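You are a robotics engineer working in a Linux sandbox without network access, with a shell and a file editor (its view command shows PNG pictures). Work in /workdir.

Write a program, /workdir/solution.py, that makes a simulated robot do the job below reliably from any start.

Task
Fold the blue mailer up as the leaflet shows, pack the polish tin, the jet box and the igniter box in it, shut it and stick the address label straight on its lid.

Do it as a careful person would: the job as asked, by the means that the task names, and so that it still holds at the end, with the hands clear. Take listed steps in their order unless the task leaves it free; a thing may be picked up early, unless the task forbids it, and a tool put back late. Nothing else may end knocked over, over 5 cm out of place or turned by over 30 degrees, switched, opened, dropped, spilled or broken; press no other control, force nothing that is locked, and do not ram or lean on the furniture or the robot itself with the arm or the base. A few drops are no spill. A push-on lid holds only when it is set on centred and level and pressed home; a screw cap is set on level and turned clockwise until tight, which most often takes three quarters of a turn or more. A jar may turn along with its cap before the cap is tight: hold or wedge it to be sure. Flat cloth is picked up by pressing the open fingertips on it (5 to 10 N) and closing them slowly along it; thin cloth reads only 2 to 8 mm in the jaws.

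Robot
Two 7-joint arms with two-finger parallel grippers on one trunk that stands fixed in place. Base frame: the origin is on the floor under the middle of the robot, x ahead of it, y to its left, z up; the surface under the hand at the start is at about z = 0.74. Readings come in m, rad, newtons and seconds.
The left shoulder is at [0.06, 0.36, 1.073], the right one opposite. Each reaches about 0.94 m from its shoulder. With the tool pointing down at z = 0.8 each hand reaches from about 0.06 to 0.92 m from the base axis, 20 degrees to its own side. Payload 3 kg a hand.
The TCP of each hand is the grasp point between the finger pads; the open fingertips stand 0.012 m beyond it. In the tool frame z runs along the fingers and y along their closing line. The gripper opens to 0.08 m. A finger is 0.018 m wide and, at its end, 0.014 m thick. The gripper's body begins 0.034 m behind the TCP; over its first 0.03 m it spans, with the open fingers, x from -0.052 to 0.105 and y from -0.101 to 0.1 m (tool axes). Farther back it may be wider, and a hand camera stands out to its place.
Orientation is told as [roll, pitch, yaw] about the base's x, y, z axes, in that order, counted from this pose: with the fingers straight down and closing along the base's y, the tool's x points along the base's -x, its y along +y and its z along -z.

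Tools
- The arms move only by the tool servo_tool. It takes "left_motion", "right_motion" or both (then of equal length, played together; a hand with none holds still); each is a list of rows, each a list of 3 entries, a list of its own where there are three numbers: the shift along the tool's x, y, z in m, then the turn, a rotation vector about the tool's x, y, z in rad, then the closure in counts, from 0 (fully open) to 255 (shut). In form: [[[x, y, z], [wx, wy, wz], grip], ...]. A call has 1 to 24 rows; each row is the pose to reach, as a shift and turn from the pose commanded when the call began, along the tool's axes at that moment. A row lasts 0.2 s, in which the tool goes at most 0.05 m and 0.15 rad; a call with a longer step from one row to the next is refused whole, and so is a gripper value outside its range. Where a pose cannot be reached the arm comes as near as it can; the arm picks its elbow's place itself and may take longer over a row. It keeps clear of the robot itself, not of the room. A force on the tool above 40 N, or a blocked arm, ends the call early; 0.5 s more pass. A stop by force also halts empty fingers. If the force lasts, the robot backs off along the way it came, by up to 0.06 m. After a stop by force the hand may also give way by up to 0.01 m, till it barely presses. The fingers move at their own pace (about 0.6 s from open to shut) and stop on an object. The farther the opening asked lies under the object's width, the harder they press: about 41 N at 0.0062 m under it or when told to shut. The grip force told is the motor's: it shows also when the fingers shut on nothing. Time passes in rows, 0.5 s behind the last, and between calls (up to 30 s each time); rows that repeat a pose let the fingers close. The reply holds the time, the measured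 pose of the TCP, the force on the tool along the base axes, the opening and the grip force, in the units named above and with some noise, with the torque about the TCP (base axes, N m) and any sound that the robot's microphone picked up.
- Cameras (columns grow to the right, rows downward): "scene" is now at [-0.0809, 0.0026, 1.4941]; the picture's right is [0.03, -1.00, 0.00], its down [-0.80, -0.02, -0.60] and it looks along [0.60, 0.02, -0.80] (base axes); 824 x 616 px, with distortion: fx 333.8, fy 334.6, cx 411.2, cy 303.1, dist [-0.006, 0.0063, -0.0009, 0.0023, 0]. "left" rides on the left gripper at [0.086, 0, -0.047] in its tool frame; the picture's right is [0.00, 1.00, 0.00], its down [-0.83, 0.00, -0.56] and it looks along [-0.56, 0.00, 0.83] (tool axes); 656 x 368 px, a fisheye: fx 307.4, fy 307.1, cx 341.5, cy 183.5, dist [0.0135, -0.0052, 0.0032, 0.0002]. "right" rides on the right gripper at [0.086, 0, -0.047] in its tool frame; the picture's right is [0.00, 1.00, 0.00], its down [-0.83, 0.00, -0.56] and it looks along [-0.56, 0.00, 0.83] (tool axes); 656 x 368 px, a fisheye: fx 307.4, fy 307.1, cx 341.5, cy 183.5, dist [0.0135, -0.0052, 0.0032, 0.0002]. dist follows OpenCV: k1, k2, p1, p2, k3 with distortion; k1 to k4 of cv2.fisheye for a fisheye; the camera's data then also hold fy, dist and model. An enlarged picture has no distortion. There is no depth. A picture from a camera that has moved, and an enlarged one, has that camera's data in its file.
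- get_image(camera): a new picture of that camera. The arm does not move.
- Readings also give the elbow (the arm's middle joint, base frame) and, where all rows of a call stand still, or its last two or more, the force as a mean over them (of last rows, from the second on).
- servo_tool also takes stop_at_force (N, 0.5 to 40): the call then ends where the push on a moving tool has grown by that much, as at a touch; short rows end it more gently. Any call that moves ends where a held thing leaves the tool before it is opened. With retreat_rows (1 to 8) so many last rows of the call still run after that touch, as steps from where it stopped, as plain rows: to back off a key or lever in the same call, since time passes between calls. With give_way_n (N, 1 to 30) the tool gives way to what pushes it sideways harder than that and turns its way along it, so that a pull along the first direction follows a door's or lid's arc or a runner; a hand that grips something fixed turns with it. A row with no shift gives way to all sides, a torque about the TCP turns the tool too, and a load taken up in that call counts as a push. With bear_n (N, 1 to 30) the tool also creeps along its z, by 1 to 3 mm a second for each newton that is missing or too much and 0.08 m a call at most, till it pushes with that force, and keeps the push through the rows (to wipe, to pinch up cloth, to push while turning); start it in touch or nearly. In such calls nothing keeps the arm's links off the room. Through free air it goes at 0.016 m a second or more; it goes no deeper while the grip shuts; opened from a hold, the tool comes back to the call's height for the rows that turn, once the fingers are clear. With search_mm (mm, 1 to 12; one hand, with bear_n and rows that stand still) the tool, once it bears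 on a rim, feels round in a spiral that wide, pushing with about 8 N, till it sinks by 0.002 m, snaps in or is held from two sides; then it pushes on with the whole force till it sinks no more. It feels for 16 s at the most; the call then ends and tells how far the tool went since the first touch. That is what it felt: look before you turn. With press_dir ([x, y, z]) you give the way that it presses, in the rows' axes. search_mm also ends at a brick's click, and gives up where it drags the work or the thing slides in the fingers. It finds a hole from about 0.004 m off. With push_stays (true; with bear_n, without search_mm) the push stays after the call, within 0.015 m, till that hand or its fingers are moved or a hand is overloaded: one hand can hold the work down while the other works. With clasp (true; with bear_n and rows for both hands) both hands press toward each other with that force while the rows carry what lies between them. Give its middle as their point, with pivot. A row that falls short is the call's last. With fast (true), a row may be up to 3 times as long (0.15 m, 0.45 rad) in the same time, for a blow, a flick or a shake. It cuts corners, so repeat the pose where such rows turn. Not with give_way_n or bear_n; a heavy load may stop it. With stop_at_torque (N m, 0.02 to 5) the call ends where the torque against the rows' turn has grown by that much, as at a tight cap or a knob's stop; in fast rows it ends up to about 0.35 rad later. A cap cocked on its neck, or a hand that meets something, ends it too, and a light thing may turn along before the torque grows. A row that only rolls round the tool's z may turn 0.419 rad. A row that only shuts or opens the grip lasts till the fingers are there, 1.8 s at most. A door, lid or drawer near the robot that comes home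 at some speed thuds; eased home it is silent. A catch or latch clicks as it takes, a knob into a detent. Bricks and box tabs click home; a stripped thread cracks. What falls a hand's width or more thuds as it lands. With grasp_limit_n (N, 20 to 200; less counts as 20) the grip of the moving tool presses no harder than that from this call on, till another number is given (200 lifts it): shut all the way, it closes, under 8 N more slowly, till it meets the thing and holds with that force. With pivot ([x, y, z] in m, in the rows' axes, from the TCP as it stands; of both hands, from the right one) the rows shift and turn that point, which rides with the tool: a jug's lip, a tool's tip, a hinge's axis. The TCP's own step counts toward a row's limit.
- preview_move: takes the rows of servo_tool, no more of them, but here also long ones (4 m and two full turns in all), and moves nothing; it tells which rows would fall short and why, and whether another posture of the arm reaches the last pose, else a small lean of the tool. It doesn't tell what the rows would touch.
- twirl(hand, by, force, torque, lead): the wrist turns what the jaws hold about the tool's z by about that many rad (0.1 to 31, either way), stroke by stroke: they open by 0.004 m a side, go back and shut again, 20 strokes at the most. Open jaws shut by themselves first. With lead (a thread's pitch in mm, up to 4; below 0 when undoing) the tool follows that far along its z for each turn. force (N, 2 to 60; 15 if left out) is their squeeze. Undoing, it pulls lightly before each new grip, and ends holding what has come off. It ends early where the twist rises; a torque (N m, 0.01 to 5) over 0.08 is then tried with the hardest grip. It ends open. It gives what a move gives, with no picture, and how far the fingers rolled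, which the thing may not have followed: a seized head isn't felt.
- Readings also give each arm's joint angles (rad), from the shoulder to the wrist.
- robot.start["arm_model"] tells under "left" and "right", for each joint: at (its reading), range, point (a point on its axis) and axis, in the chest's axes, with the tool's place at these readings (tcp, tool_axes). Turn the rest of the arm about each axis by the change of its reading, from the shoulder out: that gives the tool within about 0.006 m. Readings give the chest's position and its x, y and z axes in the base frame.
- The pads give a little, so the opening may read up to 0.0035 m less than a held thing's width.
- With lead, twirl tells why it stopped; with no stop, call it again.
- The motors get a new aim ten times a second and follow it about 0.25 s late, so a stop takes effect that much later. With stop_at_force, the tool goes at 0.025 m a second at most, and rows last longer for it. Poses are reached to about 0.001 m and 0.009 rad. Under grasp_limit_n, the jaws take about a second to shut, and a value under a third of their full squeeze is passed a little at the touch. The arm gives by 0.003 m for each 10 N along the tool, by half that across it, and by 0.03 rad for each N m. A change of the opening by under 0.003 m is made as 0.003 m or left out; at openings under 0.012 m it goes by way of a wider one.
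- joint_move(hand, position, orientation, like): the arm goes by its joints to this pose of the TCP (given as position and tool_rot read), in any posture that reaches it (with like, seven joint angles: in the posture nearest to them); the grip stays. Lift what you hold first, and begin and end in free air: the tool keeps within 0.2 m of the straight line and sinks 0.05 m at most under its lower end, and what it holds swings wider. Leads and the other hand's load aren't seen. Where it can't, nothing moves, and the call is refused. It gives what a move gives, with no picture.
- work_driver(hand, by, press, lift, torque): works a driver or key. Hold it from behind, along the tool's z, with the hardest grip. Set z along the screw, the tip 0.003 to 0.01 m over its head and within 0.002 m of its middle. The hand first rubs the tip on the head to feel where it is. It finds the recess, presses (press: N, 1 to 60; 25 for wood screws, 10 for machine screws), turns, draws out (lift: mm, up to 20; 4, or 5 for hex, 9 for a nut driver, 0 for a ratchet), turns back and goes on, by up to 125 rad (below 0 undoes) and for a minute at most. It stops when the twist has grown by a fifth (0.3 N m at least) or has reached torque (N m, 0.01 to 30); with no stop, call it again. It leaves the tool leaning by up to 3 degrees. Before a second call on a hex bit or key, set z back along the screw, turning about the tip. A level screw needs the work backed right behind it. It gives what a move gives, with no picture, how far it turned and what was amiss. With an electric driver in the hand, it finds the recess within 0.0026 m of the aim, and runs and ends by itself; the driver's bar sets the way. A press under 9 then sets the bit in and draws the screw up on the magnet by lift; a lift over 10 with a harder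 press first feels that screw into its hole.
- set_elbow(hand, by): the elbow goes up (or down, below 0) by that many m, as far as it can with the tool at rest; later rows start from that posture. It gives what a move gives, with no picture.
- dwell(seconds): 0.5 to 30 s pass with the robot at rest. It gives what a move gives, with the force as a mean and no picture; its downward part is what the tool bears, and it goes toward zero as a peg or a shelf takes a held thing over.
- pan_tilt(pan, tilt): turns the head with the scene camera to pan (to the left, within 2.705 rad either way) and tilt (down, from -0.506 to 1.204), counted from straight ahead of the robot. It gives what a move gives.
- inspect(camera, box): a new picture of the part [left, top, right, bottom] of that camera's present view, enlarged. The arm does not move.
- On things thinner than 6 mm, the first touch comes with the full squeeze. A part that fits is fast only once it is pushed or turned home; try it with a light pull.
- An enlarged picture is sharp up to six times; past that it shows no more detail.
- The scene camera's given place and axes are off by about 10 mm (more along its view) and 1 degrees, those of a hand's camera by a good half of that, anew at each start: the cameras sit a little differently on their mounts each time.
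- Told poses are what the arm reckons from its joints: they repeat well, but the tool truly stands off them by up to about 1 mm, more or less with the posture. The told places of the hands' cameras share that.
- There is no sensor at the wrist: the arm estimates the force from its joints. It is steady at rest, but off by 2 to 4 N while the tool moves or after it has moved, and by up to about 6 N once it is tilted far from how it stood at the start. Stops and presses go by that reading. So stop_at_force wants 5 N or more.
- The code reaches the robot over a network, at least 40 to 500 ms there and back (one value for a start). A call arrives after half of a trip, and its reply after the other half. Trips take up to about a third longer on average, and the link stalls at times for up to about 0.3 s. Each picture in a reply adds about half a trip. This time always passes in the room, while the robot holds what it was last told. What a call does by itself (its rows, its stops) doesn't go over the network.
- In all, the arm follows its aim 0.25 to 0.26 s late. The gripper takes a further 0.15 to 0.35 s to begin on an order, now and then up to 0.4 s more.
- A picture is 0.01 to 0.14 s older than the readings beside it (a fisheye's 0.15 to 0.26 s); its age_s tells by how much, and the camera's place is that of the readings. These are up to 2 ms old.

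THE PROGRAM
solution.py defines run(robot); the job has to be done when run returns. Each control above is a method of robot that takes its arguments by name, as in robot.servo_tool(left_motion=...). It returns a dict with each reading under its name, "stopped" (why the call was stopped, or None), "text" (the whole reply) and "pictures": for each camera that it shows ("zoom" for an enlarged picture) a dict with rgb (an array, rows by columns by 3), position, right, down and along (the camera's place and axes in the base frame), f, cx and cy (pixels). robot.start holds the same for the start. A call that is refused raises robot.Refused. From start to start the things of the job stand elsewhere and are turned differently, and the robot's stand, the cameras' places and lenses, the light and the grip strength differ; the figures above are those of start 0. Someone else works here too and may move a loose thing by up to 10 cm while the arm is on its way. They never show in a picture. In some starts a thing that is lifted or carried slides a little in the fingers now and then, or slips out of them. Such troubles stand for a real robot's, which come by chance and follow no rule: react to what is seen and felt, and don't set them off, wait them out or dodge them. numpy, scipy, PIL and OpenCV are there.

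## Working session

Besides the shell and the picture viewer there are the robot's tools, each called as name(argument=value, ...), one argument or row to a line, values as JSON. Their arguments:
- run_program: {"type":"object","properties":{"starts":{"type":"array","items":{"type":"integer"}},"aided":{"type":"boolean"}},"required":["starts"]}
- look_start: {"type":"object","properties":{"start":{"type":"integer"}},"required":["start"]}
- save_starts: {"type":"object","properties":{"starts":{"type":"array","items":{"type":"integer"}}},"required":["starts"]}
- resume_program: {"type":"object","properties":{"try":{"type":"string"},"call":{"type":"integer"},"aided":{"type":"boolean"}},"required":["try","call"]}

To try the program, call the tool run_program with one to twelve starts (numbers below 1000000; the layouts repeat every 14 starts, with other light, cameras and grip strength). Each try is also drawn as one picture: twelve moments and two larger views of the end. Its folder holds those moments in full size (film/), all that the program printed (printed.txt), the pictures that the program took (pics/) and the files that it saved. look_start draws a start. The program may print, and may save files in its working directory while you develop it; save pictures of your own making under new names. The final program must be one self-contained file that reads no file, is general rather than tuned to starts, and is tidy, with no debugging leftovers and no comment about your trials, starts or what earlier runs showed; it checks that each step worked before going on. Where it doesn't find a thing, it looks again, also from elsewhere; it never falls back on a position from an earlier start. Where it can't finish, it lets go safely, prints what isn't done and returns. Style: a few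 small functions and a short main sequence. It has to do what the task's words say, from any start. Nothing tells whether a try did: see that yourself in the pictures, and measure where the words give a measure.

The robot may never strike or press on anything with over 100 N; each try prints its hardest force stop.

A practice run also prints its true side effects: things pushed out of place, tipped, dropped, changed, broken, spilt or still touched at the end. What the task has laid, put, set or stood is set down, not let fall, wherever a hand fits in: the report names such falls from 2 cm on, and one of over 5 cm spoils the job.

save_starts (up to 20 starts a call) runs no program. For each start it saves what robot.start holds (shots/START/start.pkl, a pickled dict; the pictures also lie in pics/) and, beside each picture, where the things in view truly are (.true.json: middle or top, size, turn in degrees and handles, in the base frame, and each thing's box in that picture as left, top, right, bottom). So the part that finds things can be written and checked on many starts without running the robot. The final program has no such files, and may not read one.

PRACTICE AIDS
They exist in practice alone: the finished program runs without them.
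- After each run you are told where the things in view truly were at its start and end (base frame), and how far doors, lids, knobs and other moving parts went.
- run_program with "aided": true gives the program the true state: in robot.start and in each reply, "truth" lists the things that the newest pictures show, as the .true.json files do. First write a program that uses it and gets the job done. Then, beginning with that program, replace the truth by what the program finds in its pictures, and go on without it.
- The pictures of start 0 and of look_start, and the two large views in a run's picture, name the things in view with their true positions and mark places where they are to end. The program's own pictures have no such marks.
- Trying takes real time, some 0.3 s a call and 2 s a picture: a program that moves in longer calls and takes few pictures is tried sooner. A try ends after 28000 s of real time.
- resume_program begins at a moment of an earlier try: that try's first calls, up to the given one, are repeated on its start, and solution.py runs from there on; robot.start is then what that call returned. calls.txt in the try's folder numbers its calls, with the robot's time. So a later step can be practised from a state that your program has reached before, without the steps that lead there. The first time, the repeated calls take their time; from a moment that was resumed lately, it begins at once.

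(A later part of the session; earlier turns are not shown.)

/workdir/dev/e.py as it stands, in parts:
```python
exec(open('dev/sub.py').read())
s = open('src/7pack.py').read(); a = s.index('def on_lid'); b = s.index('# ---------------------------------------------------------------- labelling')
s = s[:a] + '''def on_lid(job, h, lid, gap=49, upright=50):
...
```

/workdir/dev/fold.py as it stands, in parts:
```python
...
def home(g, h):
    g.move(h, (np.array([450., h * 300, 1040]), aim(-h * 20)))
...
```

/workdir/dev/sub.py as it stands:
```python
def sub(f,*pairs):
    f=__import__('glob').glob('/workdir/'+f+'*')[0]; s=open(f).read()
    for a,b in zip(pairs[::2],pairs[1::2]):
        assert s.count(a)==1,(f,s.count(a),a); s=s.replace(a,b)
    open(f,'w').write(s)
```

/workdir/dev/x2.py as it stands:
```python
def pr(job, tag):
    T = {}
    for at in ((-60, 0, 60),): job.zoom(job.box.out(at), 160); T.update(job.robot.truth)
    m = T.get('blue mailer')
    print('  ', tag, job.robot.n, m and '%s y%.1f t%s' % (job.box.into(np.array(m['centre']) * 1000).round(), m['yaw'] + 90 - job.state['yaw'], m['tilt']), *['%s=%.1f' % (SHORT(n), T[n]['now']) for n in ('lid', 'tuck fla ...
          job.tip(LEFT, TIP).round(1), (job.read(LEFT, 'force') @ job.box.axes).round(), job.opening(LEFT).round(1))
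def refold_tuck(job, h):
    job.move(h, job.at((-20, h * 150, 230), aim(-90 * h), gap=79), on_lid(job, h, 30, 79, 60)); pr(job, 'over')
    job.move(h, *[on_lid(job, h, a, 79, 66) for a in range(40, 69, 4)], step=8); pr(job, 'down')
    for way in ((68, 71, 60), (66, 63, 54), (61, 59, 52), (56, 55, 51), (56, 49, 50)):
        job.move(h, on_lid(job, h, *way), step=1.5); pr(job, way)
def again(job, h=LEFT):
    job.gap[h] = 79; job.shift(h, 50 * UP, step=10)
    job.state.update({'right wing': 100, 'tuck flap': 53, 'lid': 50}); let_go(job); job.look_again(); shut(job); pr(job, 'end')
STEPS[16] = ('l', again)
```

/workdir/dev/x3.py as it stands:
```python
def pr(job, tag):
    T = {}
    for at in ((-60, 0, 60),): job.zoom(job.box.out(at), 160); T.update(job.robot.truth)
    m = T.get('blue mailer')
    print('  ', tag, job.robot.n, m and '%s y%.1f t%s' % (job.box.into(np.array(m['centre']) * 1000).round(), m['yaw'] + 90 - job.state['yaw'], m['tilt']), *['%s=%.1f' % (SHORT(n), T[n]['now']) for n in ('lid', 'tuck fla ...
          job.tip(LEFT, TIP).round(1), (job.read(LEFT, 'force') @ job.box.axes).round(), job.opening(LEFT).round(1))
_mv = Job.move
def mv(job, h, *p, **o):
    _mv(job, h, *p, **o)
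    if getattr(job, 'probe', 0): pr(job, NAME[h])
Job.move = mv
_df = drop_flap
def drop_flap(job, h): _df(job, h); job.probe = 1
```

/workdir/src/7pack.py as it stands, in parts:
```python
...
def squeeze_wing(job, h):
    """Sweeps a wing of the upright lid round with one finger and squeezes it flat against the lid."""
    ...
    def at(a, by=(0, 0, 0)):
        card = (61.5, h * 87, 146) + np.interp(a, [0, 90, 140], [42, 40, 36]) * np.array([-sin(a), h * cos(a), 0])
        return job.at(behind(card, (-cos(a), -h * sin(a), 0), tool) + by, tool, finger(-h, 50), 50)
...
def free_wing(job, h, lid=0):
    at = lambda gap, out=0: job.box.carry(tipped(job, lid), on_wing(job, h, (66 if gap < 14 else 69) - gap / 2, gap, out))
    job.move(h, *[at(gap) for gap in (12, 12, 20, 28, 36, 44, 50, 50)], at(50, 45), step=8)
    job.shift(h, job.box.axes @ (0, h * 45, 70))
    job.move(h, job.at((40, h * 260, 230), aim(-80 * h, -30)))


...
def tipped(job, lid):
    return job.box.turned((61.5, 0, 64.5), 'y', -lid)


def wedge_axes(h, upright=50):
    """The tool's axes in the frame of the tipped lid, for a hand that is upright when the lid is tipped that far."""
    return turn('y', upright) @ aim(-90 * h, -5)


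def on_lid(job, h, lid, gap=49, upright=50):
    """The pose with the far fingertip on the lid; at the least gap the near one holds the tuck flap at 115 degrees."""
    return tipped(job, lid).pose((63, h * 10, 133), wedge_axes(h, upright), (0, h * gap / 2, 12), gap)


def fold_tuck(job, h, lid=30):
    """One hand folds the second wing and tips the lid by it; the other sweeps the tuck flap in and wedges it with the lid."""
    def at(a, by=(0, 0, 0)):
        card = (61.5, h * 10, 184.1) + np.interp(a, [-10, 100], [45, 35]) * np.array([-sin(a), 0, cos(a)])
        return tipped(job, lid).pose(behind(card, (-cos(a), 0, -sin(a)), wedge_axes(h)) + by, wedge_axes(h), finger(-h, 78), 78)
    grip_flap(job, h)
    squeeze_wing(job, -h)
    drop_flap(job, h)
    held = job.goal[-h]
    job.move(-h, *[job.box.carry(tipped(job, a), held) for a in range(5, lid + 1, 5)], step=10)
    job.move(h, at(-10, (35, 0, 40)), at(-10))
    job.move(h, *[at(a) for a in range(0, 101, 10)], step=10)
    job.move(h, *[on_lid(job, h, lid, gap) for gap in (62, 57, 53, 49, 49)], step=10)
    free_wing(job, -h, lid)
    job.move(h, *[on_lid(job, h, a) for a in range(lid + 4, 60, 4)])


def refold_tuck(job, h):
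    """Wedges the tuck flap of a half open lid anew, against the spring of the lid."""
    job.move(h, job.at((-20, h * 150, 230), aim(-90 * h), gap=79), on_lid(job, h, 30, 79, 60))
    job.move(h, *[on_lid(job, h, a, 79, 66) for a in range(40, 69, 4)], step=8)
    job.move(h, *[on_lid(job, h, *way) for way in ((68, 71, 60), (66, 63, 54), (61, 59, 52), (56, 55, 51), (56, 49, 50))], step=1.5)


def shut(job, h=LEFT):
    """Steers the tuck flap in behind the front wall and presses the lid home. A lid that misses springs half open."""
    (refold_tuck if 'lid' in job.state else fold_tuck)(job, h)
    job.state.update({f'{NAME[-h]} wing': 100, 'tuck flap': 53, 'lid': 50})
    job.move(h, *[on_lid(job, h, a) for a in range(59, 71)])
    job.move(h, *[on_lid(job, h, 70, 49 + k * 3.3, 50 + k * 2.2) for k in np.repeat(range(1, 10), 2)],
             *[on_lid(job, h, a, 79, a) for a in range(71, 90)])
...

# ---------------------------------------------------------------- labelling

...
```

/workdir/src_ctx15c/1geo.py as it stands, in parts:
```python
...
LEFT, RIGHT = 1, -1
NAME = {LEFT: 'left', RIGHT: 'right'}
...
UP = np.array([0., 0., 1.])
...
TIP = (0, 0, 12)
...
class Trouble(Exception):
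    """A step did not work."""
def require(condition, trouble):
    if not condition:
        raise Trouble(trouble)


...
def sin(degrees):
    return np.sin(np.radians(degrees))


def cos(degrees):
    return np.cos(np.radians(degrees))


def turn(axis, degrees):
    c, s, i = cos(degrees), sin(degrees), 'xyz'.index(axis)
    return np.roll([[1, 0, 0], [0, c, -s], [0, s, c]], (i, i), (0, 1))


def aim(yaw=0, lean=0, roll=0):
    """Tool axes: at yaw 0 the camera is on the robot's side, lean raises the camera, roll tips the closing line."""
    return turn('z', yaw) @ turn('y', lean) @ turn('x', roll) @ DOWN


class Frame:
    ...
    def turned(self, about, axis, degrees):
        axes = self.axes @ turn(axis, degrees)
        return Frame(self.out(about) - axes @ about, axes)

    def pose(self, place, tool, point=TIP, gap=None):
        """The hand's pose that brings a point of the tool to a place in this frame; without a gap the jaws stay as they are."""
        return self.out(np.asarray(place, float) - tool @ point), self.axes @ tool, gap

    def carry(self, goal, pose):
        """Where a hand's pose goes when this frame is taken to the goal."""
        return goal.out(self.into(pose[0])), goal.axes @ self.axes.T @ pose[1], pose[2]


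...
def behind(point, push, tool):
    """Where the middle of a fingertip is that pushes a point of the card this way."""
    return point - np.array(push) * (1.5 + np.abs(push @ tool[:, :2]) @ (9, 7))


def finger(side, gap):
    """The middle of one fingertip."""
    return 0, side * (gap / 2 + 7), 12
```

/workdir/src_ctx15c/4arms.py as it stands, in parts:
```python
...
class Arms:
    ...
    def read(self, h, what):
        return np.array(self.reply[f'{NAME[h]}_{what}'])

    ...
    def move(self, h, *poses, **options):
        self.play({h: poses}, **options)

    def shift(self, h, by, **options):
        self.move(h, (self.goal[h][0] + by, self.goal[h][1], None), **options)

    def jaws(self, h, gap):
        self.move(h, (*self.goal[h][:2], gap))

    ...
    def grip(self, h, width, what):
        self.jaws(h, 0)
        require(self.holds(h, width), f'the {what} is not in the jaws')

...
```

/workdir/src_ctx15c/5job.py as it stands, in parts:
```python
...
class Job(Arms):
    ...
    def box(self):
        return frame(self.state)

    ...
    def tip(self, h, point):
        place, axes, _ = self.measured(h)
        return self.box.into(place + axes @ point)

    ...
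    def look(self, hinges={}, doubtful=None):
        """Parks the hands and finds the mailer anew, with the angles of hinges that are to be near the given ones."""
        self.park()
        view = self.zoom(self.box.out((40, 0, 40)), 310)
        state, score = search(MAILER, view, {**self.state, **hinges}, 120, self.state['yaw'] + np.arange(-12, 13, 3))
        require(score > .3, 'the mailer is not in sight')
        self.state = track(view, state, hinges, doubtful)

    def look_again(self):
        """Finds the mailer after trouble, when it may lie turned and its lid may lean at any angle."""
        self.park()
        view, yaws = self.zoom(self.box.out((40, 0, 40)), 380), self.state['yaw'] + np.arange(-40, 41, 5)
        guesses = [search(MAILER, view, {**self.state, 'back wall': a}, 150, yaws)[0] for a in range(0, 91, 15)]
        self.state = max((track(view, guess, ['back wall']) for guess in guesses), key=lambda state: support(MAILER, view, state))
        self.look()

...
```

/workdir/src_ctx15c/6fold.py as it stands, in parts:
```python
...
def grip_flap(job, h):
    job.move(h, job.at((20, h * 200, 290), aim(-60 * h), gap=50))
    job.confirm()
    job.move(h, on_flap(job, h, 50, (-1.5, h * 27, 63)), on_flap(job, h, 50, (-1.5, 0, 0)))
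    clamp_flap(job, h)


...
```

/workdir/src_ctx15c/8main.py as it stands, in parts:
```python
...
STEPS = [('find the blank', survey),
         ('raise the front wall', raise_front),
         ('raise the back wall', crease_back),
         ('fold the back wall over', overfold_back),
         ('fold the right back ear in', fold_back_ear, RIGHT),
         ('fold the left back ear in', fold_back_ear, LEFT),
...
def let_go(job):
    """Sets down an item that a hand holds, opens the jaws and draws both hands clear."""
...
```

resume_program(
  try="136_start80",
  call=337,
  aided=true,
)

```text
start 80: the program ran to its end; ended at 842 s after 41 calls; force stops 0; side effects: none; picture: runs/141_start80/film.png
truly, at the start (base frame, m): blue mailer middle [0.418, 0.077, 0.741], turned -91.0 degrees; polish tin middle [0.56, 0.431, 0.757], turned -85.0 degrees; blue mailer inside top [0.422, 0.077, 0.743], turned -91.0 degrees; jet box middle [0.376, 0.385, 0.757], turned -150.0 degrees; igniter box middle [0.48, 0.424, 0.757], turned -89.0 degrees; address label middle [0.504, -0.324, 0.815], turned -58.0 degrees; blue mailer right lid wing middle [0.602, -0.035, 0.741], turned to 0.0 degrees (shut 90.0, open 0.0); blue mailer lid middle [0.602, 0.075, 0.741], turned to -0.0 degrees (shut 90.0, open 0.0); blue mailer tuck flap middle [0.69, 0.074, 0.741], turned to -0.0 degrees (shut 90.0, open 0.0); blue mailer right back ear middle [0.508, -0.046, 0.741], turned to 0.0 degrees (shut 90.0, open 0.0); blue mailer back wall middle [0.511, 0.076, 0.741], turned to -0.0 degrees (shut 90.0, open 0.0); spares board middle [0.488, 0.425, 0.744], turned -85.0 degrees; blue mailer left inner wall middle [0.419, 0.276, 0.741], turned to 0.0 degrees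 (shut 90.0, open 0.0); mailer leaflet middle [0.928, 0.056, 0.873], turned -99.0 degrees; blue mailer left lid wing middle [0.604, 0.186, 0.741], turned to 0.0 degrees (shut 90.0, open 0.0); blue mailer left wall top middle [0.419, 0.242, 0.741], turned to 0.0 degrees (shut 90.0, open 0.0)
truly, at the end (base frame, m): blue mailer middle [0.499, 0.038, 0.741], turned -87.0 degrees; polish tin middle [0.498, 0.079, 0.751], turned -53.0 degrees; blue mailer inside top [0.503, 0.039, 0.743], turned -87.0 degrees; jet box middle [0.5, -0.009, 0.751], turned -176.0 degrees; igniter box middle [0.5, 0.033, 0.751], turned 3.0 degrees; address label middle [0.504, -0.324, 0.815], turned -58.0 degrees; label feeder middle [0.534, -0.305, 0.777], turned -58.0 degrees; spares board middle [0.488, 0.425, 0.744], turned -85.0 degrees; blue mailer left wall top middle [0.495, 0.133, 0.805], turned to 88.1 degrees (shut 90.0, open 0.0); blue mailer left outer wall middle [0.495, 0.137, 0.773], turned to 89.6 degrees (shut 90.0, open 0.0); blue mailer left inner wall middle [0.495, 0.13, 0.774], turned to 91.3 degrees (shut 90.0, open 0.0); blue mailer left lid wing middle [0.496, 0.123, 0.779], turned to 96.4 degrees (shut 90.0, open 0.0); blue mailer right wall top middle [0.504, -0.057, 0.805], turned to 87.9 degrees (shut 90.0, open 0.0); blue mailer lid middle [0.5, 0.038, 0.802], turned to 91.2 degrees (shut 90.0, open 0.0); blue mailer right outer wall middle [0.504, -0.06, 0.773], turned to 89.6 degrees (shut 90.0, open 0.0); blue mailer right inner wall middle [0.504, -0.053, 0.774], turned to 91.5 degrees (shut 90.0, open 0.0)
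truly, parts that move: blue mailer right lid wing turns from 90 (shut) to 0 (open) degrees: 0 at the start, 0 to 172 on the way, 103.2 at the end; blue mailer lid turns from 90 (shut) to 0 (open) degrees: -0 at the start, -0.4 to 91.2 on the way, 91.2 at the end; blue mailer tuck flap turns from 90 (shut) to 0 (open) degrees: -0 at the start, -0.7 to 114.2 on the way, 88.4 at the end; blue mailer right back ear turns from 90 (shut) to 0 (open) degrees: 0 at the start, 0 to 0 on the way, 0 at the end; blue mailer back wall turns from 90 (shut) to 0 (open) degrees: -0 at the start, -0 to 91.2 on the way, 91.2 at the end; blue mailer left inner wall turns from 90 (shut) to 0 (open) degrees: 0 at the start, 0 to 91.3 on the way, 91.3 at the end; blue mailer left lid wing turns from 90 (shut) to 0 (open) degrees: 0 at the start, 0 to 96.6 on the way, 96.4 at the end; blue mailer left wall top turns from 90 (shut) to 0 (open) degrees: 0 at the start, 0 to 88.2 on the way, 88.1 at the end
 #16@337   right 352 [6. 3. 1.] y-3.0 t0 lid=27.4 TF=0.3 FW=89.5 [ 19.8 260.2 269.9] [1. 1. 0.] 50.2
   left 354 [6. 2. 1.] y-3.0 t0 lid=27.4 TF=0.7 FW=89.5 [ 36.4   9.8 197.3] [2. 0. 0.] 78.1
   left 356 [6. 1. 1.] y-2.0 t0 lid=28.3 TF=91.4 [ 12.9   9.7 136.7] [-2.  2.  5.] 78.5
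   left 359 [1. 1. 0.] y-1.0 t0 lid=27.4 TF=113.5 [  6.   10.2 135.7] [-0.  4.  8.] 48.0
   right 361 [1. 1. 0.] y-1.0 t0 lid=27.6 TF=113.5 [  6.   10.2 135.6] [-0.  4.  7.] 48.0
   right 363 [1. 1. 0.] y-1.0 t0 lid=27.7 TF=113.6 FW=89.6 [  6.   10.1 135.5] [0. 4. 7.] 48.0
   right 365 [1. 1. 0.] y-1.0 t0 lid=27.7 TF=113.7 FW=89.6 [  5.9  10.1 135.4] [-0.  3.  7.] 48.0
   left 367 [2. 1. 0.] y-1.0 t0 lid=56.4 TF=114.0 FW=89.6 [-20.1  10.2  99.6] [-0. -1.  5.] 48.0
   left 369 [4. 0. 0.] y0.0 t0 lid=69.0 TF=111.5 FW=89.6 [-25.5   9.9  81.5] [-0. -1.  3.] 48.0
   left 372 [3. 0. 0.] y0.0 t0 lid=87.3 TF=92.3 FW=89.3 [-46.5   9.9  67.3] [-0.  0.  3.] 79.2
   left 374 [3. 0. 0.] y0.0 t0 lid=91.2 TF=88.4 FW=89.3 [-46.2  10.1  62.7] [-0.  1.  5.] 79.0
   left 376 [3. 0. 0.] y0.0 t0 lid=91.2 TF=88.4 FW=89.3 [-46.7  10.  110.5] [ 2.  1. -0.] 79.2
 (500 38 3) ;The mailer is folded, packed, shut and labelled.
```

```bash
cd /workdir; cp -r src src_ctx16a; cp dev/log360.pkl runs/136_start80/log.pkl; python3 - <<'EOF'
s=open('dev/x2.py').read()
a=s.index('def refold_tuck'); b=s.index('def again')
s=s[:a]+'''def on_lid2(job, h, lid, gap, upright):
    return tipped(job, lid).pose((63, h * 10, 146), wedge_axes(h, upright), (0, h * gap / 2, 12), gap)
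def refold_tuck(job, h):
    job.move(h, job.at((-20, h * 150, 230), aim(-90 * h), gap=79), on_lid2(job, h, 30, 79, 58))
    job.move(h, *[on_lid2(job, h, a, 79, 58) for a in range(40, 71, 5)], step=8); pr(job, 'down')
    for way in ((70, 69, 55), (69, 60, 52), (66, 52, 49), (61, 46, 45), (56, 42, 42), (56, 37, 38)):
        job.move(h, on_lid2(job, h, *way), step=1.5); pr(job, way)
    raise Trouble('stop')
'''+s[b:]
open('dev/x2.py','w').write(s)
EOF
./build resume=136_start80:16 upto=16 extra=dev/x2.py
```

```text
resume 136_start80 call 360
```

resume_program(
  try="136_start80",
  call=360,
  aided=true,
)

```text
start 80: the program ran to its end; ended at 873 s after 29 calls; force stops 0; side effects: kit box lid is still touched; kit box flap is still touched; picture: runs/142_start80/film.png
truly, at the start (base frame, m): blue mailer middle [0.418, 0.077, 0.741], turned -91.0 degrees; polish tin middle [0.56, 0.431, 0.757], turned -85.0 degrees; blue mailer inside top [0.422, 0.077, 0.743], turned -91.0 degrees; jet box middle [0.376, 0.385, 0.757], turned -150.0 degrees; igniter box middle [0.48, 0.424, 0.757], turned -89.0 degrees; address label middle [0.504, -0.324, 0.815], turned -58.0 degrees; blue mailer right lid wing middle [0.602, -0.035, 0.741], turned to 0.0 degrees (shut 90.0, open 0.0); blue mailer lid middle [0.602, 0.075, 0.741], turned to -0.0 degrees (shut 90.0, open 0.0); blue mailer tuck flap middle [0.69, 0.074, 0.741], turned to -0.0 degrees (shut 90.0, open 0.0); blue mailer right back ear middle [0.508, -0.046, 0.741], turned to 0.0 degrees (shut 90.0, open 0.0); blue mailer back wall middle [0.511, 0.076, 0.741], turned to -0.0 degrees (shut 90.0, open 0.0); spares board middle [0.488, 0.425, 0.744], turned -85.0 degrees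; blue mailer left inner wall middle [0.419, 0.276, 0.741], turned to 0.0 degrees (shut 90.0, open 0.0); mailer leaflet middle [0.928, 0.056, 0.873], turned -99.0 degrees; blue mailer left lid wing middle [0.604, 0.186, 0.741], turned to 0.0 degrees (shut 90.0, open 0.0); blue mailer left wall top middle [0.419, 0.242, 0.741], turned to 0.0 degrees (shut 90.0, open 0.0)
truly, at the end (base frame, m): blue mailer middle [0.522, 0.037, 0.741], turned -90.0 degrees; polish tin middle [0.515, 0.08, 0.751], turned -54.0 degrees; igniter box middle [0.518, 0.032, 0.751], turned 1.0 degrees; address label middle [0.504, -0.324, 0.815], turned -58.0 degrees; blue mailer tuck flap middle [0.455, 0.037, 0.835], turned to 69.8 degrees (shut 90.0, open 0.0); blue mailer lid middle [0.529, 0.037, 0.83], turned to 64.1 degrees (shut 90.0, open 0.0); blue mailer front wall middle [0.461, 0.037, 0.773], turned to 90.0 degrees (shut 90.0, open 0.0); blue mailer left lid wing middle [0.517, 0.122, 0.809], turned to 96.3 degrees (shut 90.0, open 0.0); blue mailer right lid wing middle [0.519, -0.044, 0.81], turned to 103.0 degrees (shut 90.0, open 0.0); blue mailer left wall top middle [0.522, 0.133, 0.805], turned to 87.8 degrees (shut 90.0, open 0.0); blue mailer left front ear middle [0.488, 0.132, 0.772], turned to 89.5 degrees (shut 90.0, open 0.0); blue mailer right wall top middle [0.523, -0.058, 0.805], turned to 87.6 degrees (shut 90.0, open 0.0); blue mailer left inner wall middle [0.522, 0.129, 0.774], turned to 91.6 degrees (shut 90.0, open 0.0); blue mailer left outer wall middle [0.522, 0.136, 0.773], turned to 89.6 degrees (shut 90.0, open 0.0); blue mailer right inner wall middle [0.523, -0.054, 0.774], turned to 91.7 degrees (shut 90.0, open 0.0); blue mailer back wall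 middle [0.583, 0.038, 0.773], turned to 90.9 degrees (shut 90.0, open 0.0)
truly, parts that move: blue mailer right lid wing turns from 90 (shut) to 0 (open) degrees: 0 at the start, 0 to 103.2 on the way, 103 at the end; blue mailer lid turns from 90 (shut) to 0 (open) degrees: -0 at the start, -0 to 85.4 on the way, 64.1 at the end; blue mailer tuck flap turns from 90 (shut) to 0 (open) degrees: -0 at the start, -0 to 71.6 on the way, 69.8 at the end; blue mailer right back ear turns from 90 (shut) to 0 (open) degrees: 0 at the start, 0 to 0 on the way, 0 at the end; blue mailer back wall turns from 90 (shut) to 0 (open) degrees: -0 at the start, -0 to 91.2 on the way, 90.9 at the end; blue mailer left inner wall turns from 90 (shut) to 0 (open) degrees: 0 at the start, 0 to 91.6 on the way, 91.6 at the end; blue mailer left lid wing turns from 90 (shut) to 0 (open) degrees: 0 at the start, 0 to 96.4 on the way, 96.3 at the end; blue mailer left wall top turns from 90 (shut) to 0 (open) degrees: 0 at the start, 0 to 87.9 on the way, 87.8 at the end
 #16@360 (497 37 3) TF=53/61;   down 376 [-2.  0.  0.] y-0.0 t0 lid=69.4 TF=60.8 BW=91.2 FW=90.0 LW=96.4 RW=103.2 [-53.1  10.9  83.5] [1. 0. 1.] 78.5
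   (70, 69, 55) 378 [-2.  0.  0.] y1.0 t0 lid=70.1 TF=68.7 BW=91.2 FW=90.0 LW=96.3 RW=103.1 [-48.1  10.7  82.6] [1. 2. 1.] 68.9
   (69, 60, 52) 380 [ 4. -0.  0.] y-0.0 t0 lid=70.3 TF=71.5 BW=91.2 FW=90.0 LW=96.3 RW=103.1 [-42.8  10.6  84.2] [-0.  1.  1.] 59.8
   (66, 52, 49) 382 [ 9. -0.  0.] y-1.0 t0 lid=69.2 TF=71.6 BW=91.1 FW=90.0 LW=96.3 RW=103.1 [-37.6  10.7  89.1] [-0.  1.  0.] 51.9
   (61, 46, 45) 384 [16. -1.  0.] y-1.0 t0 lid=66.2 TF=71.0 BW=91.1 FW=90.0 LW=96.3 RW=103.1 [-31.5  10.4  96.3] [-1.  0.  1.] 46.0
   (56, 42, 42) 386 [21. -1.  0.] y-2.0 t0 lid=63.1 TF=69.8 BW=91.0 FW=90.0 LW=96.3 RW=103.0 [-25.7  10.5 104. ] [-1.  0. -1.] 42.0
   (56, 37, 38) 388 [25. -1.  0.] y-3.0 t0 lid=64.1 TF=69.8 BW=90.9 FW=90.0 LW=96.3 RW=103.0 [-23.3  10.  103.3] [-1. -1.  0.] 37.2
Trouble: stop
  at  ERR -25.2 -0.0 z0.8 y3.0 TF=53/70 lid=50/64
Not done: l, stick the label on
```

```bash
cd /workdir; cp dev/log337.pkl runs/136_start80/log.pkl; python3 - <<'EOF'
s=open('src/7pack.py').read()
a=s.index('def wedge_axes'); b=s.index("# ---------------------------------------------------------------- labelling")
new='''def wedge_axes(h, upright=43):
    """The tool's axes in the frame of the tipped lid, for a hand that is upright when the lid is tipped that far."""
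    return turn('y', upright) @ aim(-90 * h, -5)


def on_lid(job, h, lid, gap=42, upright=43):
    """The pose with the far fingertip on the lid; at the least gap the near one holds the tuck flap at 115 degrees."""
    return tipped(job, lid).pose((63, h * 10, 141), wedge_axes(h, upright), (0, h * gap / 2, 12), gap)


def fold_tuck(job, h, lid=30):
    """One hand folds the second wing and tips the lid by it; the other sweeps the tuck flap in and wedges it with the lid."""
    def at(a, by=(0, 0, 0)):
        card = (61.5, h * 10, 184.1) + np.interp(a, [-10, 100], [45, 35]) * np.array([-sin(a), 0, cos(a)])
        return tipped(job, lid).pose(behind(card, (-cos(a), 0, -sin(a)), wedge_axes(h)) + by, wedge_axes(h), finger(-h, 78), 78)
    grip_flap(job, h)
    squeeze_wing(job, -h)
    drop_flap(job, h)
    held = job.goal[-h]
    job.move(-h, *[job.box.carry(tipped(job, a), held) for a in range(5, lid + 1, 5)], step=10)
    job.move(h, at(-10, (35, 0, 40)), at(-10))
    job.move(h, *[at(a) for a in range(0, 101, 10)], step=10)
    job.move(h, *[on_lid(job, h, lid, gap) for gap in (54, 50, 46, 42, 42)], step=10)
    free_wing(job, -h, lid)
    job.move(h, *[on_lid(job, h, a) for a in range(lid + 4, 60, 4)])


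def shut(job, h=LEFT):
    """Steers the tuck flap in behind the front wall and presses the lid home. A lid that misses springs half open."""
    fold_tuck(job, h)
    job.state.update({f'{NAME[-h]} wing': 100, 'tuck flap': 53, 'lid': 50})
    job.move(h, *[on_lid(job, h, a) for a in range(59, 71)])
    job.move(h, *[on_lid(job, h, 70, 42 + k * 3.3, 43 + k * 27 / 11) for k in np.repeat(range(1, 12), 2)],
             *[on_lid(job, h, a, 78.3, a) for a in range(71, 90)])
    job.shift(h, -6 * UP, step=.8)
    height = job.tip(h, TIP)[2]
    job.shift(h, 50 * UP, step=10)
    require(height < 66.5, 'the lid did not go home')
    job.state.update({'tuck flap': 89, 'lid': 91})
    job.look()


'''
s=s[:a]+new+s[b:]
open('src/7pack.py','w').write(s)
EOF
./build resume=136_start80:16 upto=16 extra=dev/x3.py; sed -n 1,30p src/3things.py
```

```text
resume 136_start80 call 337
def tint(*rules):
    """A measure that is positive where, for each rule, the weighted red, green and blue pass its last number."""
    rules = np.array(rules, np.float32)
    return lambda rgb: (rgb @ rules[:, :3].T - rules[:, 3]).min(-1)


def oblong(length, half_width, start=0):
    return [(start, -half_width), (length, -half_width), (length, half_width), (start, half_width)]


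def mailer_panels():
    ear = [(0, -28.5), (4, -29), (54.5, -29), (58, -25.5), (58, 13.7), (32, 27), (0, 28.7)]
    wing = [(0, 3.2), (10, 4.6), (20, 10), (39, 27), (54.5, 53), (54.5, 94.3), (0, 113.8)]
    flap = [(0, -83), (40, -83), (51.7, -76), (57.2, -62), (57.2, 62), (51.7, 76), (40, 83), (0, 83)]
    inner = [(0, -59.3), (61.3, -56.5), (61.3, 56.5), (0, 59.3)]
    flipped = lambda corners, sign: [(t, sign * w) for t, w in corners]
    panels = {'base': (None, (0, 0), 0, oblong(61.5, 98, -61.5), []),
              'front wall': ('base', (-61.5, 0), 180, oblong(62.9, 96.5), [1]),
              'back wall': ('base', (61.5, 0), 0, oblong(63, 96.5), []),
              'lid': ('back wall', (63, 0), 0, oblong(119.6, 88.5), []),
              'tuck flap': ('lid', (119.6, 0), 0, flap, range(7))}
    for h, side in NAME.items():
        panels.update({f'{side} front ear': ('front wall', (32.2, -h * 95), -h * 90, flipped(ear, h), range(6)),
                       f'{side} back ear': ('back wall', (32.2, h * 95), h * 90, flipped(ear, -h), range(6)),
                       f'{side} wing': ('lid', (0, h * 87), h * 90, flipped(wing, -h), range(6)),
                       f'{side} wall': ('base', (0, h * 98.3), h * 90, oblong(63.1, 63.5), [0, 2]),
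                       f'{side} wall top': (f'{side} wall', (63.1, 0), 0, oblong(6.8, 59.5), [0, 2]),
                       f'{side} inner wall': (f'{side} wall top', (6.8, 0), 0, inner, range(3))})
    return panels
```

resume_program(
  try="136_start80",
  call=337,
  aided=true,
)

```text
start 80: the program ran to its end; ended at 841 s after 40 calls; force stops 0; side effects: none; picture: runs/143_start80/film.png
truly, at the start (base frame, m): blue mailer middle [0.418, 0.077, 0.741], turned -91.0 degrees; polish tin middle [0.56, 0.431, 0.757], turned -85.0 degrees; blue mailer inside top [0.422, 0.077, 0.743], turned -91.0 degrees; jet box middle [0.376, 0.385, 0.757], turned -150.0 degrees; igniter box middle [0.48, 0.424, 0.757], turned -89.0 degrees; address label middle [0.504, -0.324, 0.815], turned -58.0 degrees; blue mailer right lid wing middle [0.602, -0.035, 0.741], turned to 0.0 degrees (shut 90.0, open 0.0); blue mailer lid middle [0.602, 0.075, 0.741], turned to -0.0 degrees (shut 90.0, open 0.0); blue mailer tuck flap middle [0.69, 0.074, 0.741], turned to -0.0 degrees (shut 90.0, open 0.0); blue mailer right back ear middle [0.508, -0.046, 0.741], turned to 0.0 degrees (shut 90.0, open 0.0); blue mailer back wall middle [0.511, 0.076, 0.741], turned to -0.0 degrees (shut 90.0, open 0.0); spares board middle [0.488, 0.425, 0.744], turned -85.0 degrees; blue mailer left inner wall middle [0.419, 0.276, 0.741], turned to 0.0 degrees (shut 90.0, open 0.0); mailer leaflet middle [0.928, 0.056, 0.873], turned -99.0 degrees; blue mailer left lid wing middle [0.604, 0.186, 0.741], turned to 0.0 degrees (shut 90.0, open 0.0); blue mailer left wall top middle [0.419, 0.242, 0.741], turned to 0.0 degrees (shut 90.0, open 0.0)
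truly, at the end (base frame, m): blue mailer middle [0.502, 0.039, 0.741], turned -88.0 degrees; polish tin middle [0.497, 0.079, 0.751], turned -53.0 degrees; blue mailer inside top [0.506, 0.039, 0.743], turned -88.0 degrees; jet box middle [0.501, -0.009, 0.751], turned -177.0 degrees; igniter box middle [0.501, 0.033, 0.751], turned 3.0 degrees; address label middle [0.504, -0.324, 0.815], turned -58.0 degrees; label feeder middle [0.534, -0.305, 0.777], turned -58.0 degrees; spares board middle [0.488, 0.425, 0.744], turned -85.0 degrees; blue mailer left wall top middle [0.498, 0.134, 0.805], turned to 88.0 degrees (shut 90.0, open 0.0); blue mailer left outer wall middle [0.498, 0.137, 0.773], turned to 89.6 degrees (shut 90.0, open 0.0); blue mailer left inner wall middle [0.498, 0.13, 0.774], turned to 91.3 degrees (shut 90.0, open 0.0); blue mailer left lid wing middle [0.499, 0.123, 0.779], turned to 96.4 degrees (shut 90.0, open 0.0); blue mailer right wall top middle [0.506, -0.056, 0.805], turned to 87.8 degrees (shut 90.0, open 0.0); blue mailer lid middle [0.502, 0.039, 0.802], turned to 91.2 degrees (shut 90.0, open 0.0); blue mailer right outer wall middle [0.506, -0.059, 0.773], turned to 89.6 degrees (shut 90.0, open 0.0); blue mailer right inner wall middle [0.505, -0.052, 0.774], turned to 91.5 degrees (shut 90.0, open 0.0)
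truly, parts that move: blue mailer right lid wing turns from 90 (shut) to 0 (open) degrees: 0 at the start, 0 to 172 on the way, 103.2 at the end; blue mailer lid turns from 90 (shut) to 0 (open) degrees: -0 at the start, -0.5 to 91.2 on the way, 91.2 at the end; blue mailer tuck flap turns from 90 (shut) to 0 (open) degrees: -0 at the start, -0.7 to 116.3 on the way, 88.4 at the end; blue mailer right back ear turns from 90 (shut) to 0 (open) degrees: 0 at the start, 0 to 0 on the way, 0 at the end; blue mailer back wall turns from 90 (shut) to 0 (open) degrees: -0 at the start, -0 to 91.2 on the way, 91.2 at the end; blue mailer left inner wall turns from 90 (shut) to 0 (open) degrees: 0 at the start, 0 to 91.3 on the way, 91.3 at the end; blue mailer left lid wing turns from 90 (shut) to 0 (open) degrees: 0 at the start, 0 to 96.6 on the way, 96.4 at the end; blue mailer left wall top turns from 90 (shut) to 0 (open) degrees: 0 at the start, 0 to 88.2 on the way, 88 at the end
 #16@337   right 351 [4. 2. 1.] y-3.0 t0 lid=27.9 TF=0.5 FW=89.5 [ 19.7 260.4 270. ] [0. 0. 1.] 50.4
   left 353 [4. 1. 1.] y-3.0 t0 lid=27.9 TF=0.5 FW=89.5 [ 37.7   9.8 202.7] [ 0. -0.  1.] 78.3
   left 355 [ 5. -0.  1.] y-3.0 t0 lid=28.5 TF=88.8 [ 12.7   9.9 142.5] [-2.  1.  5.] 78.8
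   left 358 [1. 1. 0.] y-2.0 t0 lid=28.3 TF=116.3 [  4.9   9.8 138.4] [-1.  2.  7.] 40.9
   right 360 [2. 1. 0.] y-1.0 t0 lid=28.6 TF=116.0 [  4.5   9.8 137.6] [-2.  2.  6.] 41.1
   right 362 [2. 1. 0.] y-1.0 t0 lid=28.7 TF=115.8 FW=89.6 [  4.4   9.8 137.5] [-2.  1.  6.] 41.4
   right 364 [2. 1. 0.] y-1.0 t0 lid=28.7 TF=115.8 FW=89.6 [  4.4   9.7 137.4] [-2.  2.  6.] 41.4
   left 366 [4. 1. 0.] y-1.0 t0 lid=56.9 TF=113.9 FW=89.6 [-22.4  10.  101.7] [1. 1. 3.] 41.6
   left 368 [5. 1. 0.] y-1.0 t0 lid=69.6 TF=111.0 FW=89.6 [-28.6  10.5  82.5] [-0.  0.  2.] 41.8
   left 371 [6. 1. 0.] y-1.0 t0 lid=87.2 TF=92.3 FW=89.3 [-53.8  10.3  67.8] [0. 0. 3.] 78.1
   left 373 [6. 1. 0.] y-1.0 t0 lid=91.2 TF=88.4 FW=89.3 [-53.7  10.2  62.1] [-1.  1.  5.] 77.9
   left 375 [6. 1. 0.] y-1.0 t0 lid=91.2 TF=88.4 FW=89.3 [-54.5   9.8 111.3] [2. 1. 0.] 78.1
 (502 39 2) ;The mailer is folded, packed, shut and labelled.
```

```bash
cd /workdir; cp dev/log360.pkl runs/136_start80/log.pkl; python3 - <<'EOF'
s=open('src/7pack.py').read()
a=s.index('def wedge_axes'); b=s.index("# ---------------------------------------------------------------- labelling")
new='''def wedge_axes(h, upright=50):
    """The tool's axes in the frame of the tipped lid, for a hand that is upright when the lid is tipped that far."""
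    return turn('y', upright) @ aim(-90 * h, -5)


def on_lid(job, h, lid, gap=48.5, upright=50):
    """The pose with the far fingertip on the lid; at the least gap the near one holds the tuck flap at 115 degrees."""
    return tipped(job, lid).pose((63, h * 10, 133), wedge_axes(h, upright), (0, h * gap / 2, 12), gap)


def hand_over_lid(job, h):
    """One hand holds the tuck flap until the other has the lid by its second wing."""
    grip_flap(job, h)
    squeeze_wing(job, -h)
    drop_flap(job, h)


def reopen_lid(job, h):
    """Draws a half open lid upright by the end of its tuck flap, and hands it over."""
    def at(share, gap, out=0):
        flap = tipped(job, 52 * share).turned((61.5, 0, 184.1), 'y', -57 * share)
        return flap.pose((61.5, h * (66 + out), 218), aim(-90 * h, -78), gap=gap)
    aside = job.at((20, h * 260, 250), aim(-80 * h, -30), gap=38)
    job.move(h, aside, at(.5, 38, 90), at(1, 38, 50), at(1, 38))
    job.grip(h, 3, 'tuck flap')
    job.move(h, *[at(share, 0) for share in np.linspace(1, 0, 25)], step=10)
    squeeze_wing(job, -h)
    job.jaws(h, 38)
    job.move(h, at(0, 38, 50), aside)


def fold_tuck(job, h, lid=30):
    """The hand at the wing tips the lid; the other sweeps the tuck flap in and then holds it and the lid as a wedge."""
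    def at(a, by=(0, 0, 0)):
        card = (61.5, h * 10, 184.1) + np.interp(a, [-10, 100], [45, 35]) * np.array([-sin(a), 0, cos(a)])
        return tipped(job, lid).pose(behind(card, (-cos(a), 0, -sin(a)), wedge_axes(h)) + by, wedge_axes(h), finger(-h, 78), 78)
    held = job.goal[-h]
    job.move(-h, *[job.box.carry(tipped(job, a), held) for a in range(5, lid + 1, 5)], step=10)
    job.move(h, at(-10, (35, 0, 40)), at(-10))
    job.move(h, *[at(a) for a in range(0, 101, 10)], step=10)
    job.move(h, *[on_lid(job, h, lid, gap) for gap in (62, 57, 53, 48.5, 48.5)], step=10)
    free_wing(job, -h, lid)


def shut(job, h=LEFT):
    """Steers the tuck flap in behind the front wall and presses the lid home. A lid that misses springs half open."""
    (reopen_lid if 'lid' in job.state else hand_over_lid)(job, h)
    fold_tuck(job, h)
    job.state.update({f'{NAME[-h]} wing': 100, 'tuck flap': 57, 'lid': 52})
    job.move(h, *[on_lid(job, h, a) for a in (*range(34, 60, 4), *range(60, 71))])
    job.move(h, *[on_lid(job, h, 70, 49 + k * 3.3, 50 + k * 2.2) for k in np.repeat(range(1, 10), 2)],
             *[on_lid(job, h, a, 79, a) for a in range(71, 90)])
    job.shift(h, -6 * UP, step=.8)
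    height = job.tip(h, TIP)[2]
    job.shift(h, 50 * UP, step=10)
    require(height < 66.5, 'the lid did not go home')
    job.state.update({'tuck flap': 89, 'lid': 91})
    job.look()


'''
s=s[:a]+new+s[b:]
open('src/7pack.py','w').write(s)
s=open('dev/x3.py').read()
s=s[:s.index('_df = ')].replace("'front wall')","'front wall', 'right wing')")+'''
def again(job, h=LEFT):
    job.gap[h] = 79; job.shift(h, 50 * UP, step=10)
    job.state.update({'right wing': 100, 'tuck flap': 57, 'lid': 52}); let_go(job); job.look_again(); job.probe = 1; shut(job); pr(job, 'end')
STEPS[16] = ('l', again)
'''
open('dev/x2.py','w').write(s)
EOF
./build resume=136_start80:16 upto=16 extra=dev/x2.py; sed -n 192,208p src/6fold.py
```

```text
resume 136_start80 call 360

def clamp_flap(job, h):
    job.grip(h, 3, 'tuck flap')
    job.shift(h, -3.5 * UP)


def raise_lid(job, h):
    """Sets the lid upright by its tuck flap, grips that and presses the mailer on the table with it."""
    hold_side(job, -h)
    push_lid(job, h, 86)
    job.move(h, *[on_flap(job, h, gap, (-max(gap / 2 - 4, 0), 0, 0)) for gap in (80, 60, 40, 24, 12, 12, 0)], step=6)
    clamp_flap(job, h)
    job.state['back wall'] = 89
    leave(job, -h)


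def grip_flap(job, h):
```

resume_program(
  try="136_start80",
  call=360,
  aided=true,
)

```text
start 80: the program ran to its end; ended at 855 s after 16 calls; force stops 0; side effects: none; picture: runs/144_start80/film.png
truly, at the start (base frame, m): blue mailer middle [0.418, 0.077, 0.741], turned -91.0 degrees; polish tin middle [0.56, 0.431, 0.757], turned -85.0 degrees; blue mailer inside top [0.422, 0.077, 0.743], turned -91.0 degrees; jet box middle [0.376, 0.385, 0.757], turned -150.0 degrees; igniter box middle [0.48, 0.424, 0.757], turned -89.0 degrees; address label middle [0.504, -0.324, 0.815], turned -58.0 degrees; blue mailer right lid wing middle [0.602, -0.035, 0.741], turned to 0.0 degrees (shut 90.0, open 0.0); blue mailer lid middle [0.602, 0.075, 0.741], turned to -0.0 degrees (shut 90.0, open 0.0); blue mailer tuck flap middle [0.69, 0.074, 0.741], turned to -0.0 degrees (shut 90.0, open 0.0); blue mailer right back ear middle [0.508, -0.046, 0.741], turned to 0.0 degrees (shut 90.0, open 0.0); blue mailer back wall middle [0.511, 0.076, 0.741], turned to -0.0 degrees (shut 90.0, open 0.0); spares board middle [0.488, 0.425, 0.744], turned -85.0 degrees; blue mailer left inner wall middle [0.419, 0.276, 0.741], turned to 0.0 degrees (shut 90.0, open 0.0); mailer leaflet middle [0.928, 0.056, 0.873], turned -99.0 degrees; blue mailer left lid wing middle [0.604, 0.186, 0.741], turned to 0.0 degrees (shut 90.0, open 0.0); blue mailer left wall top middle [0.419, 0.242, 0.741], turned to 0.0 degrees (shut 90.0, open 0.0)
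truly, at the end (base frame, m): blue mailer middle [0.495, 0.037, 0.741], turned -87.0 degrees; polish tin middle [0.491, 0.077, 0.751], turned -52.0 degrees; jet box middle [0.496, -0.011, 0.751], turned -175.0 degrees; igniter box middle [0.494, 0.031, 0.751], turned 4.0 degrees; address label middle [0.504, -0.324, 0.815], turned -58.0 degrees; blue mailer left lid wing middle [0.489, 0.121, 0.825], turned to 96.4 degrees (shut 90.0, open 0.0); blue mailer left wall top middle [0.49, 0.132, 0.805], turned to 87.9 degrees (shut 90.0, open 0.0); blue mailer left front ear middle [0.456, 0.13, 0.772], turned to 89.5 degrees (shut 90.0, open 0.0); blue mailer left outer wall middle [0.49, 0.135, 0.773], turned to 89.6 degrees (shut 90.0, open 0.0); blue mailer left inner wall middle [0.49, 0.128, 0.774], turned to 91.4 degrees (shut 90.0, open 0.0); blue mailer tuck flap middle [0.437, 0.034, 0.87], turned to 60.7 degrees (shut 90.0, open 0.0); blue mailer lid middle [0.509, 0.038, 0.843], turned to 49.6 degrees (shut 90.0, open 0.0); blue mailer front wall middle [0.434, 0.033, 0.773], turned to 90.0 degrees (shut 90.0, open 0.0); blue mailer back wall middle [0.556, 0.04, 0.773], turned to 91.0 degrees (shut 90.0, open 0.0); blue mailer right lid wing middle [0.499, -0.045, 0.826], turned to 103.2 degrees (shut 90.0, open 0.0); blue mailer right wall top middle [0.501, -0.058, 0.805], turned to 87.7 degrees (shut 90.0, open 0.0)
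truly, parts that move: blue mailer right lid wing turns from 90 (shut) to 0 (open) degrees: 0 at the start, 0 to 103.2 on the way, 103.2 at the end; blue mailer lid turns from 90 (shut) to 0 (open) degrees: -0 at the start, -0 to 85.4 on the way, 49.6 at the end; blue mailer tuck flap turns from 90 (shut) to 0 (open) degrees: -0 at the start, -0 to 60.7 on the way, 60.7 at the end; blue mailer right back ear turns from 90 (shut) to 0 (open) degrees: 0 at the start, 0 to 0 on the way, 0 at the end; blue mailer back wall turns from 90 (shut) to 0 (open) degrees: -0 at the start, -0 to 91.2 on the way, 91 at the end; blue mailer left inner wall turns from 90 (shut) to 0 (open) degrees: 0 at the start, 0 to 91.4 on the way, 91.4 at the end; blue mailer left lid wing turns from 90 (shut) to 0 (open) degrees: 0 at the start, 0 to 96.4 on the way, 96.4 at the end; blue mailer left wall top turns from 90 (shut) to 0 (open) degrees: 0 at the start, 0 to 87.9 on the way, 87.9 at the end
 #16@360 (496 37 3) TF=57/61;  SHORT 374 ['mv:1297', 'reopen_lid:1037'] left at [-57. 138. 139.] for [-61. 133. 136.] [ 1.43 -1.72 -2.19  2.8  -0.24  0.18 -3.64] , tilt: [0.037, 0.922]
    left hand would fall short: row 1 (row 1: joint 2, 7 at its end (1 is at the shoulder); short by 0.006 m and 0.07 rad; another posture of the arm reaches the last pose)
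Trouble: the left hand fell short
  at  TF=57/61
Not done: l, stick the label on
```

```bash
cd /workdir; python3 - <<'EOF'
exec(open('dev/sub.py').read())
sub('src/7', "aim(-90 * h, -78), gap=gap)", "aim(90 * h, 78), gap=gap)")
sub('src/7', """    aside = job.at((20, h * 260, 250), aim(-80 * h, -30), gap=38)
    job.move(h, aside, at(.5, 38, 90), at(1, 38, 50), at(1, 38))""", """    aside = job.at((-20, h * 260, 250), aim(0, 0, -40 * h), gap=38)
    job.move(h, aside, at(1, 38, 50), at(1, 38))""")
EOF
./build resume=136_start80:16 upto=16 extra=dev/x2.py; python3 -c "
exec(open('src/1geo.py').read())
print(aim(0,0,-40).round(2)); print((turn('y',-109)@aim(90,78)).round(2)); print(aim(90,78).round(2))"
```

```text
resume 136_start80 call 360
[[-1.    0.    0.  ]
 [ 0.    0.77 -0.64]
 [ 0.   -0.64 -0.77]]
[[-0.92  0.33  0.2 ]
 [-0.21  0.   -0.98]
 [-0.32 -0.95  0.07]]
[[-0.   -1.   -0.  ]
 [-0.21  0.   -0.98]
 [ 0.98  0.   -0.21]]
```

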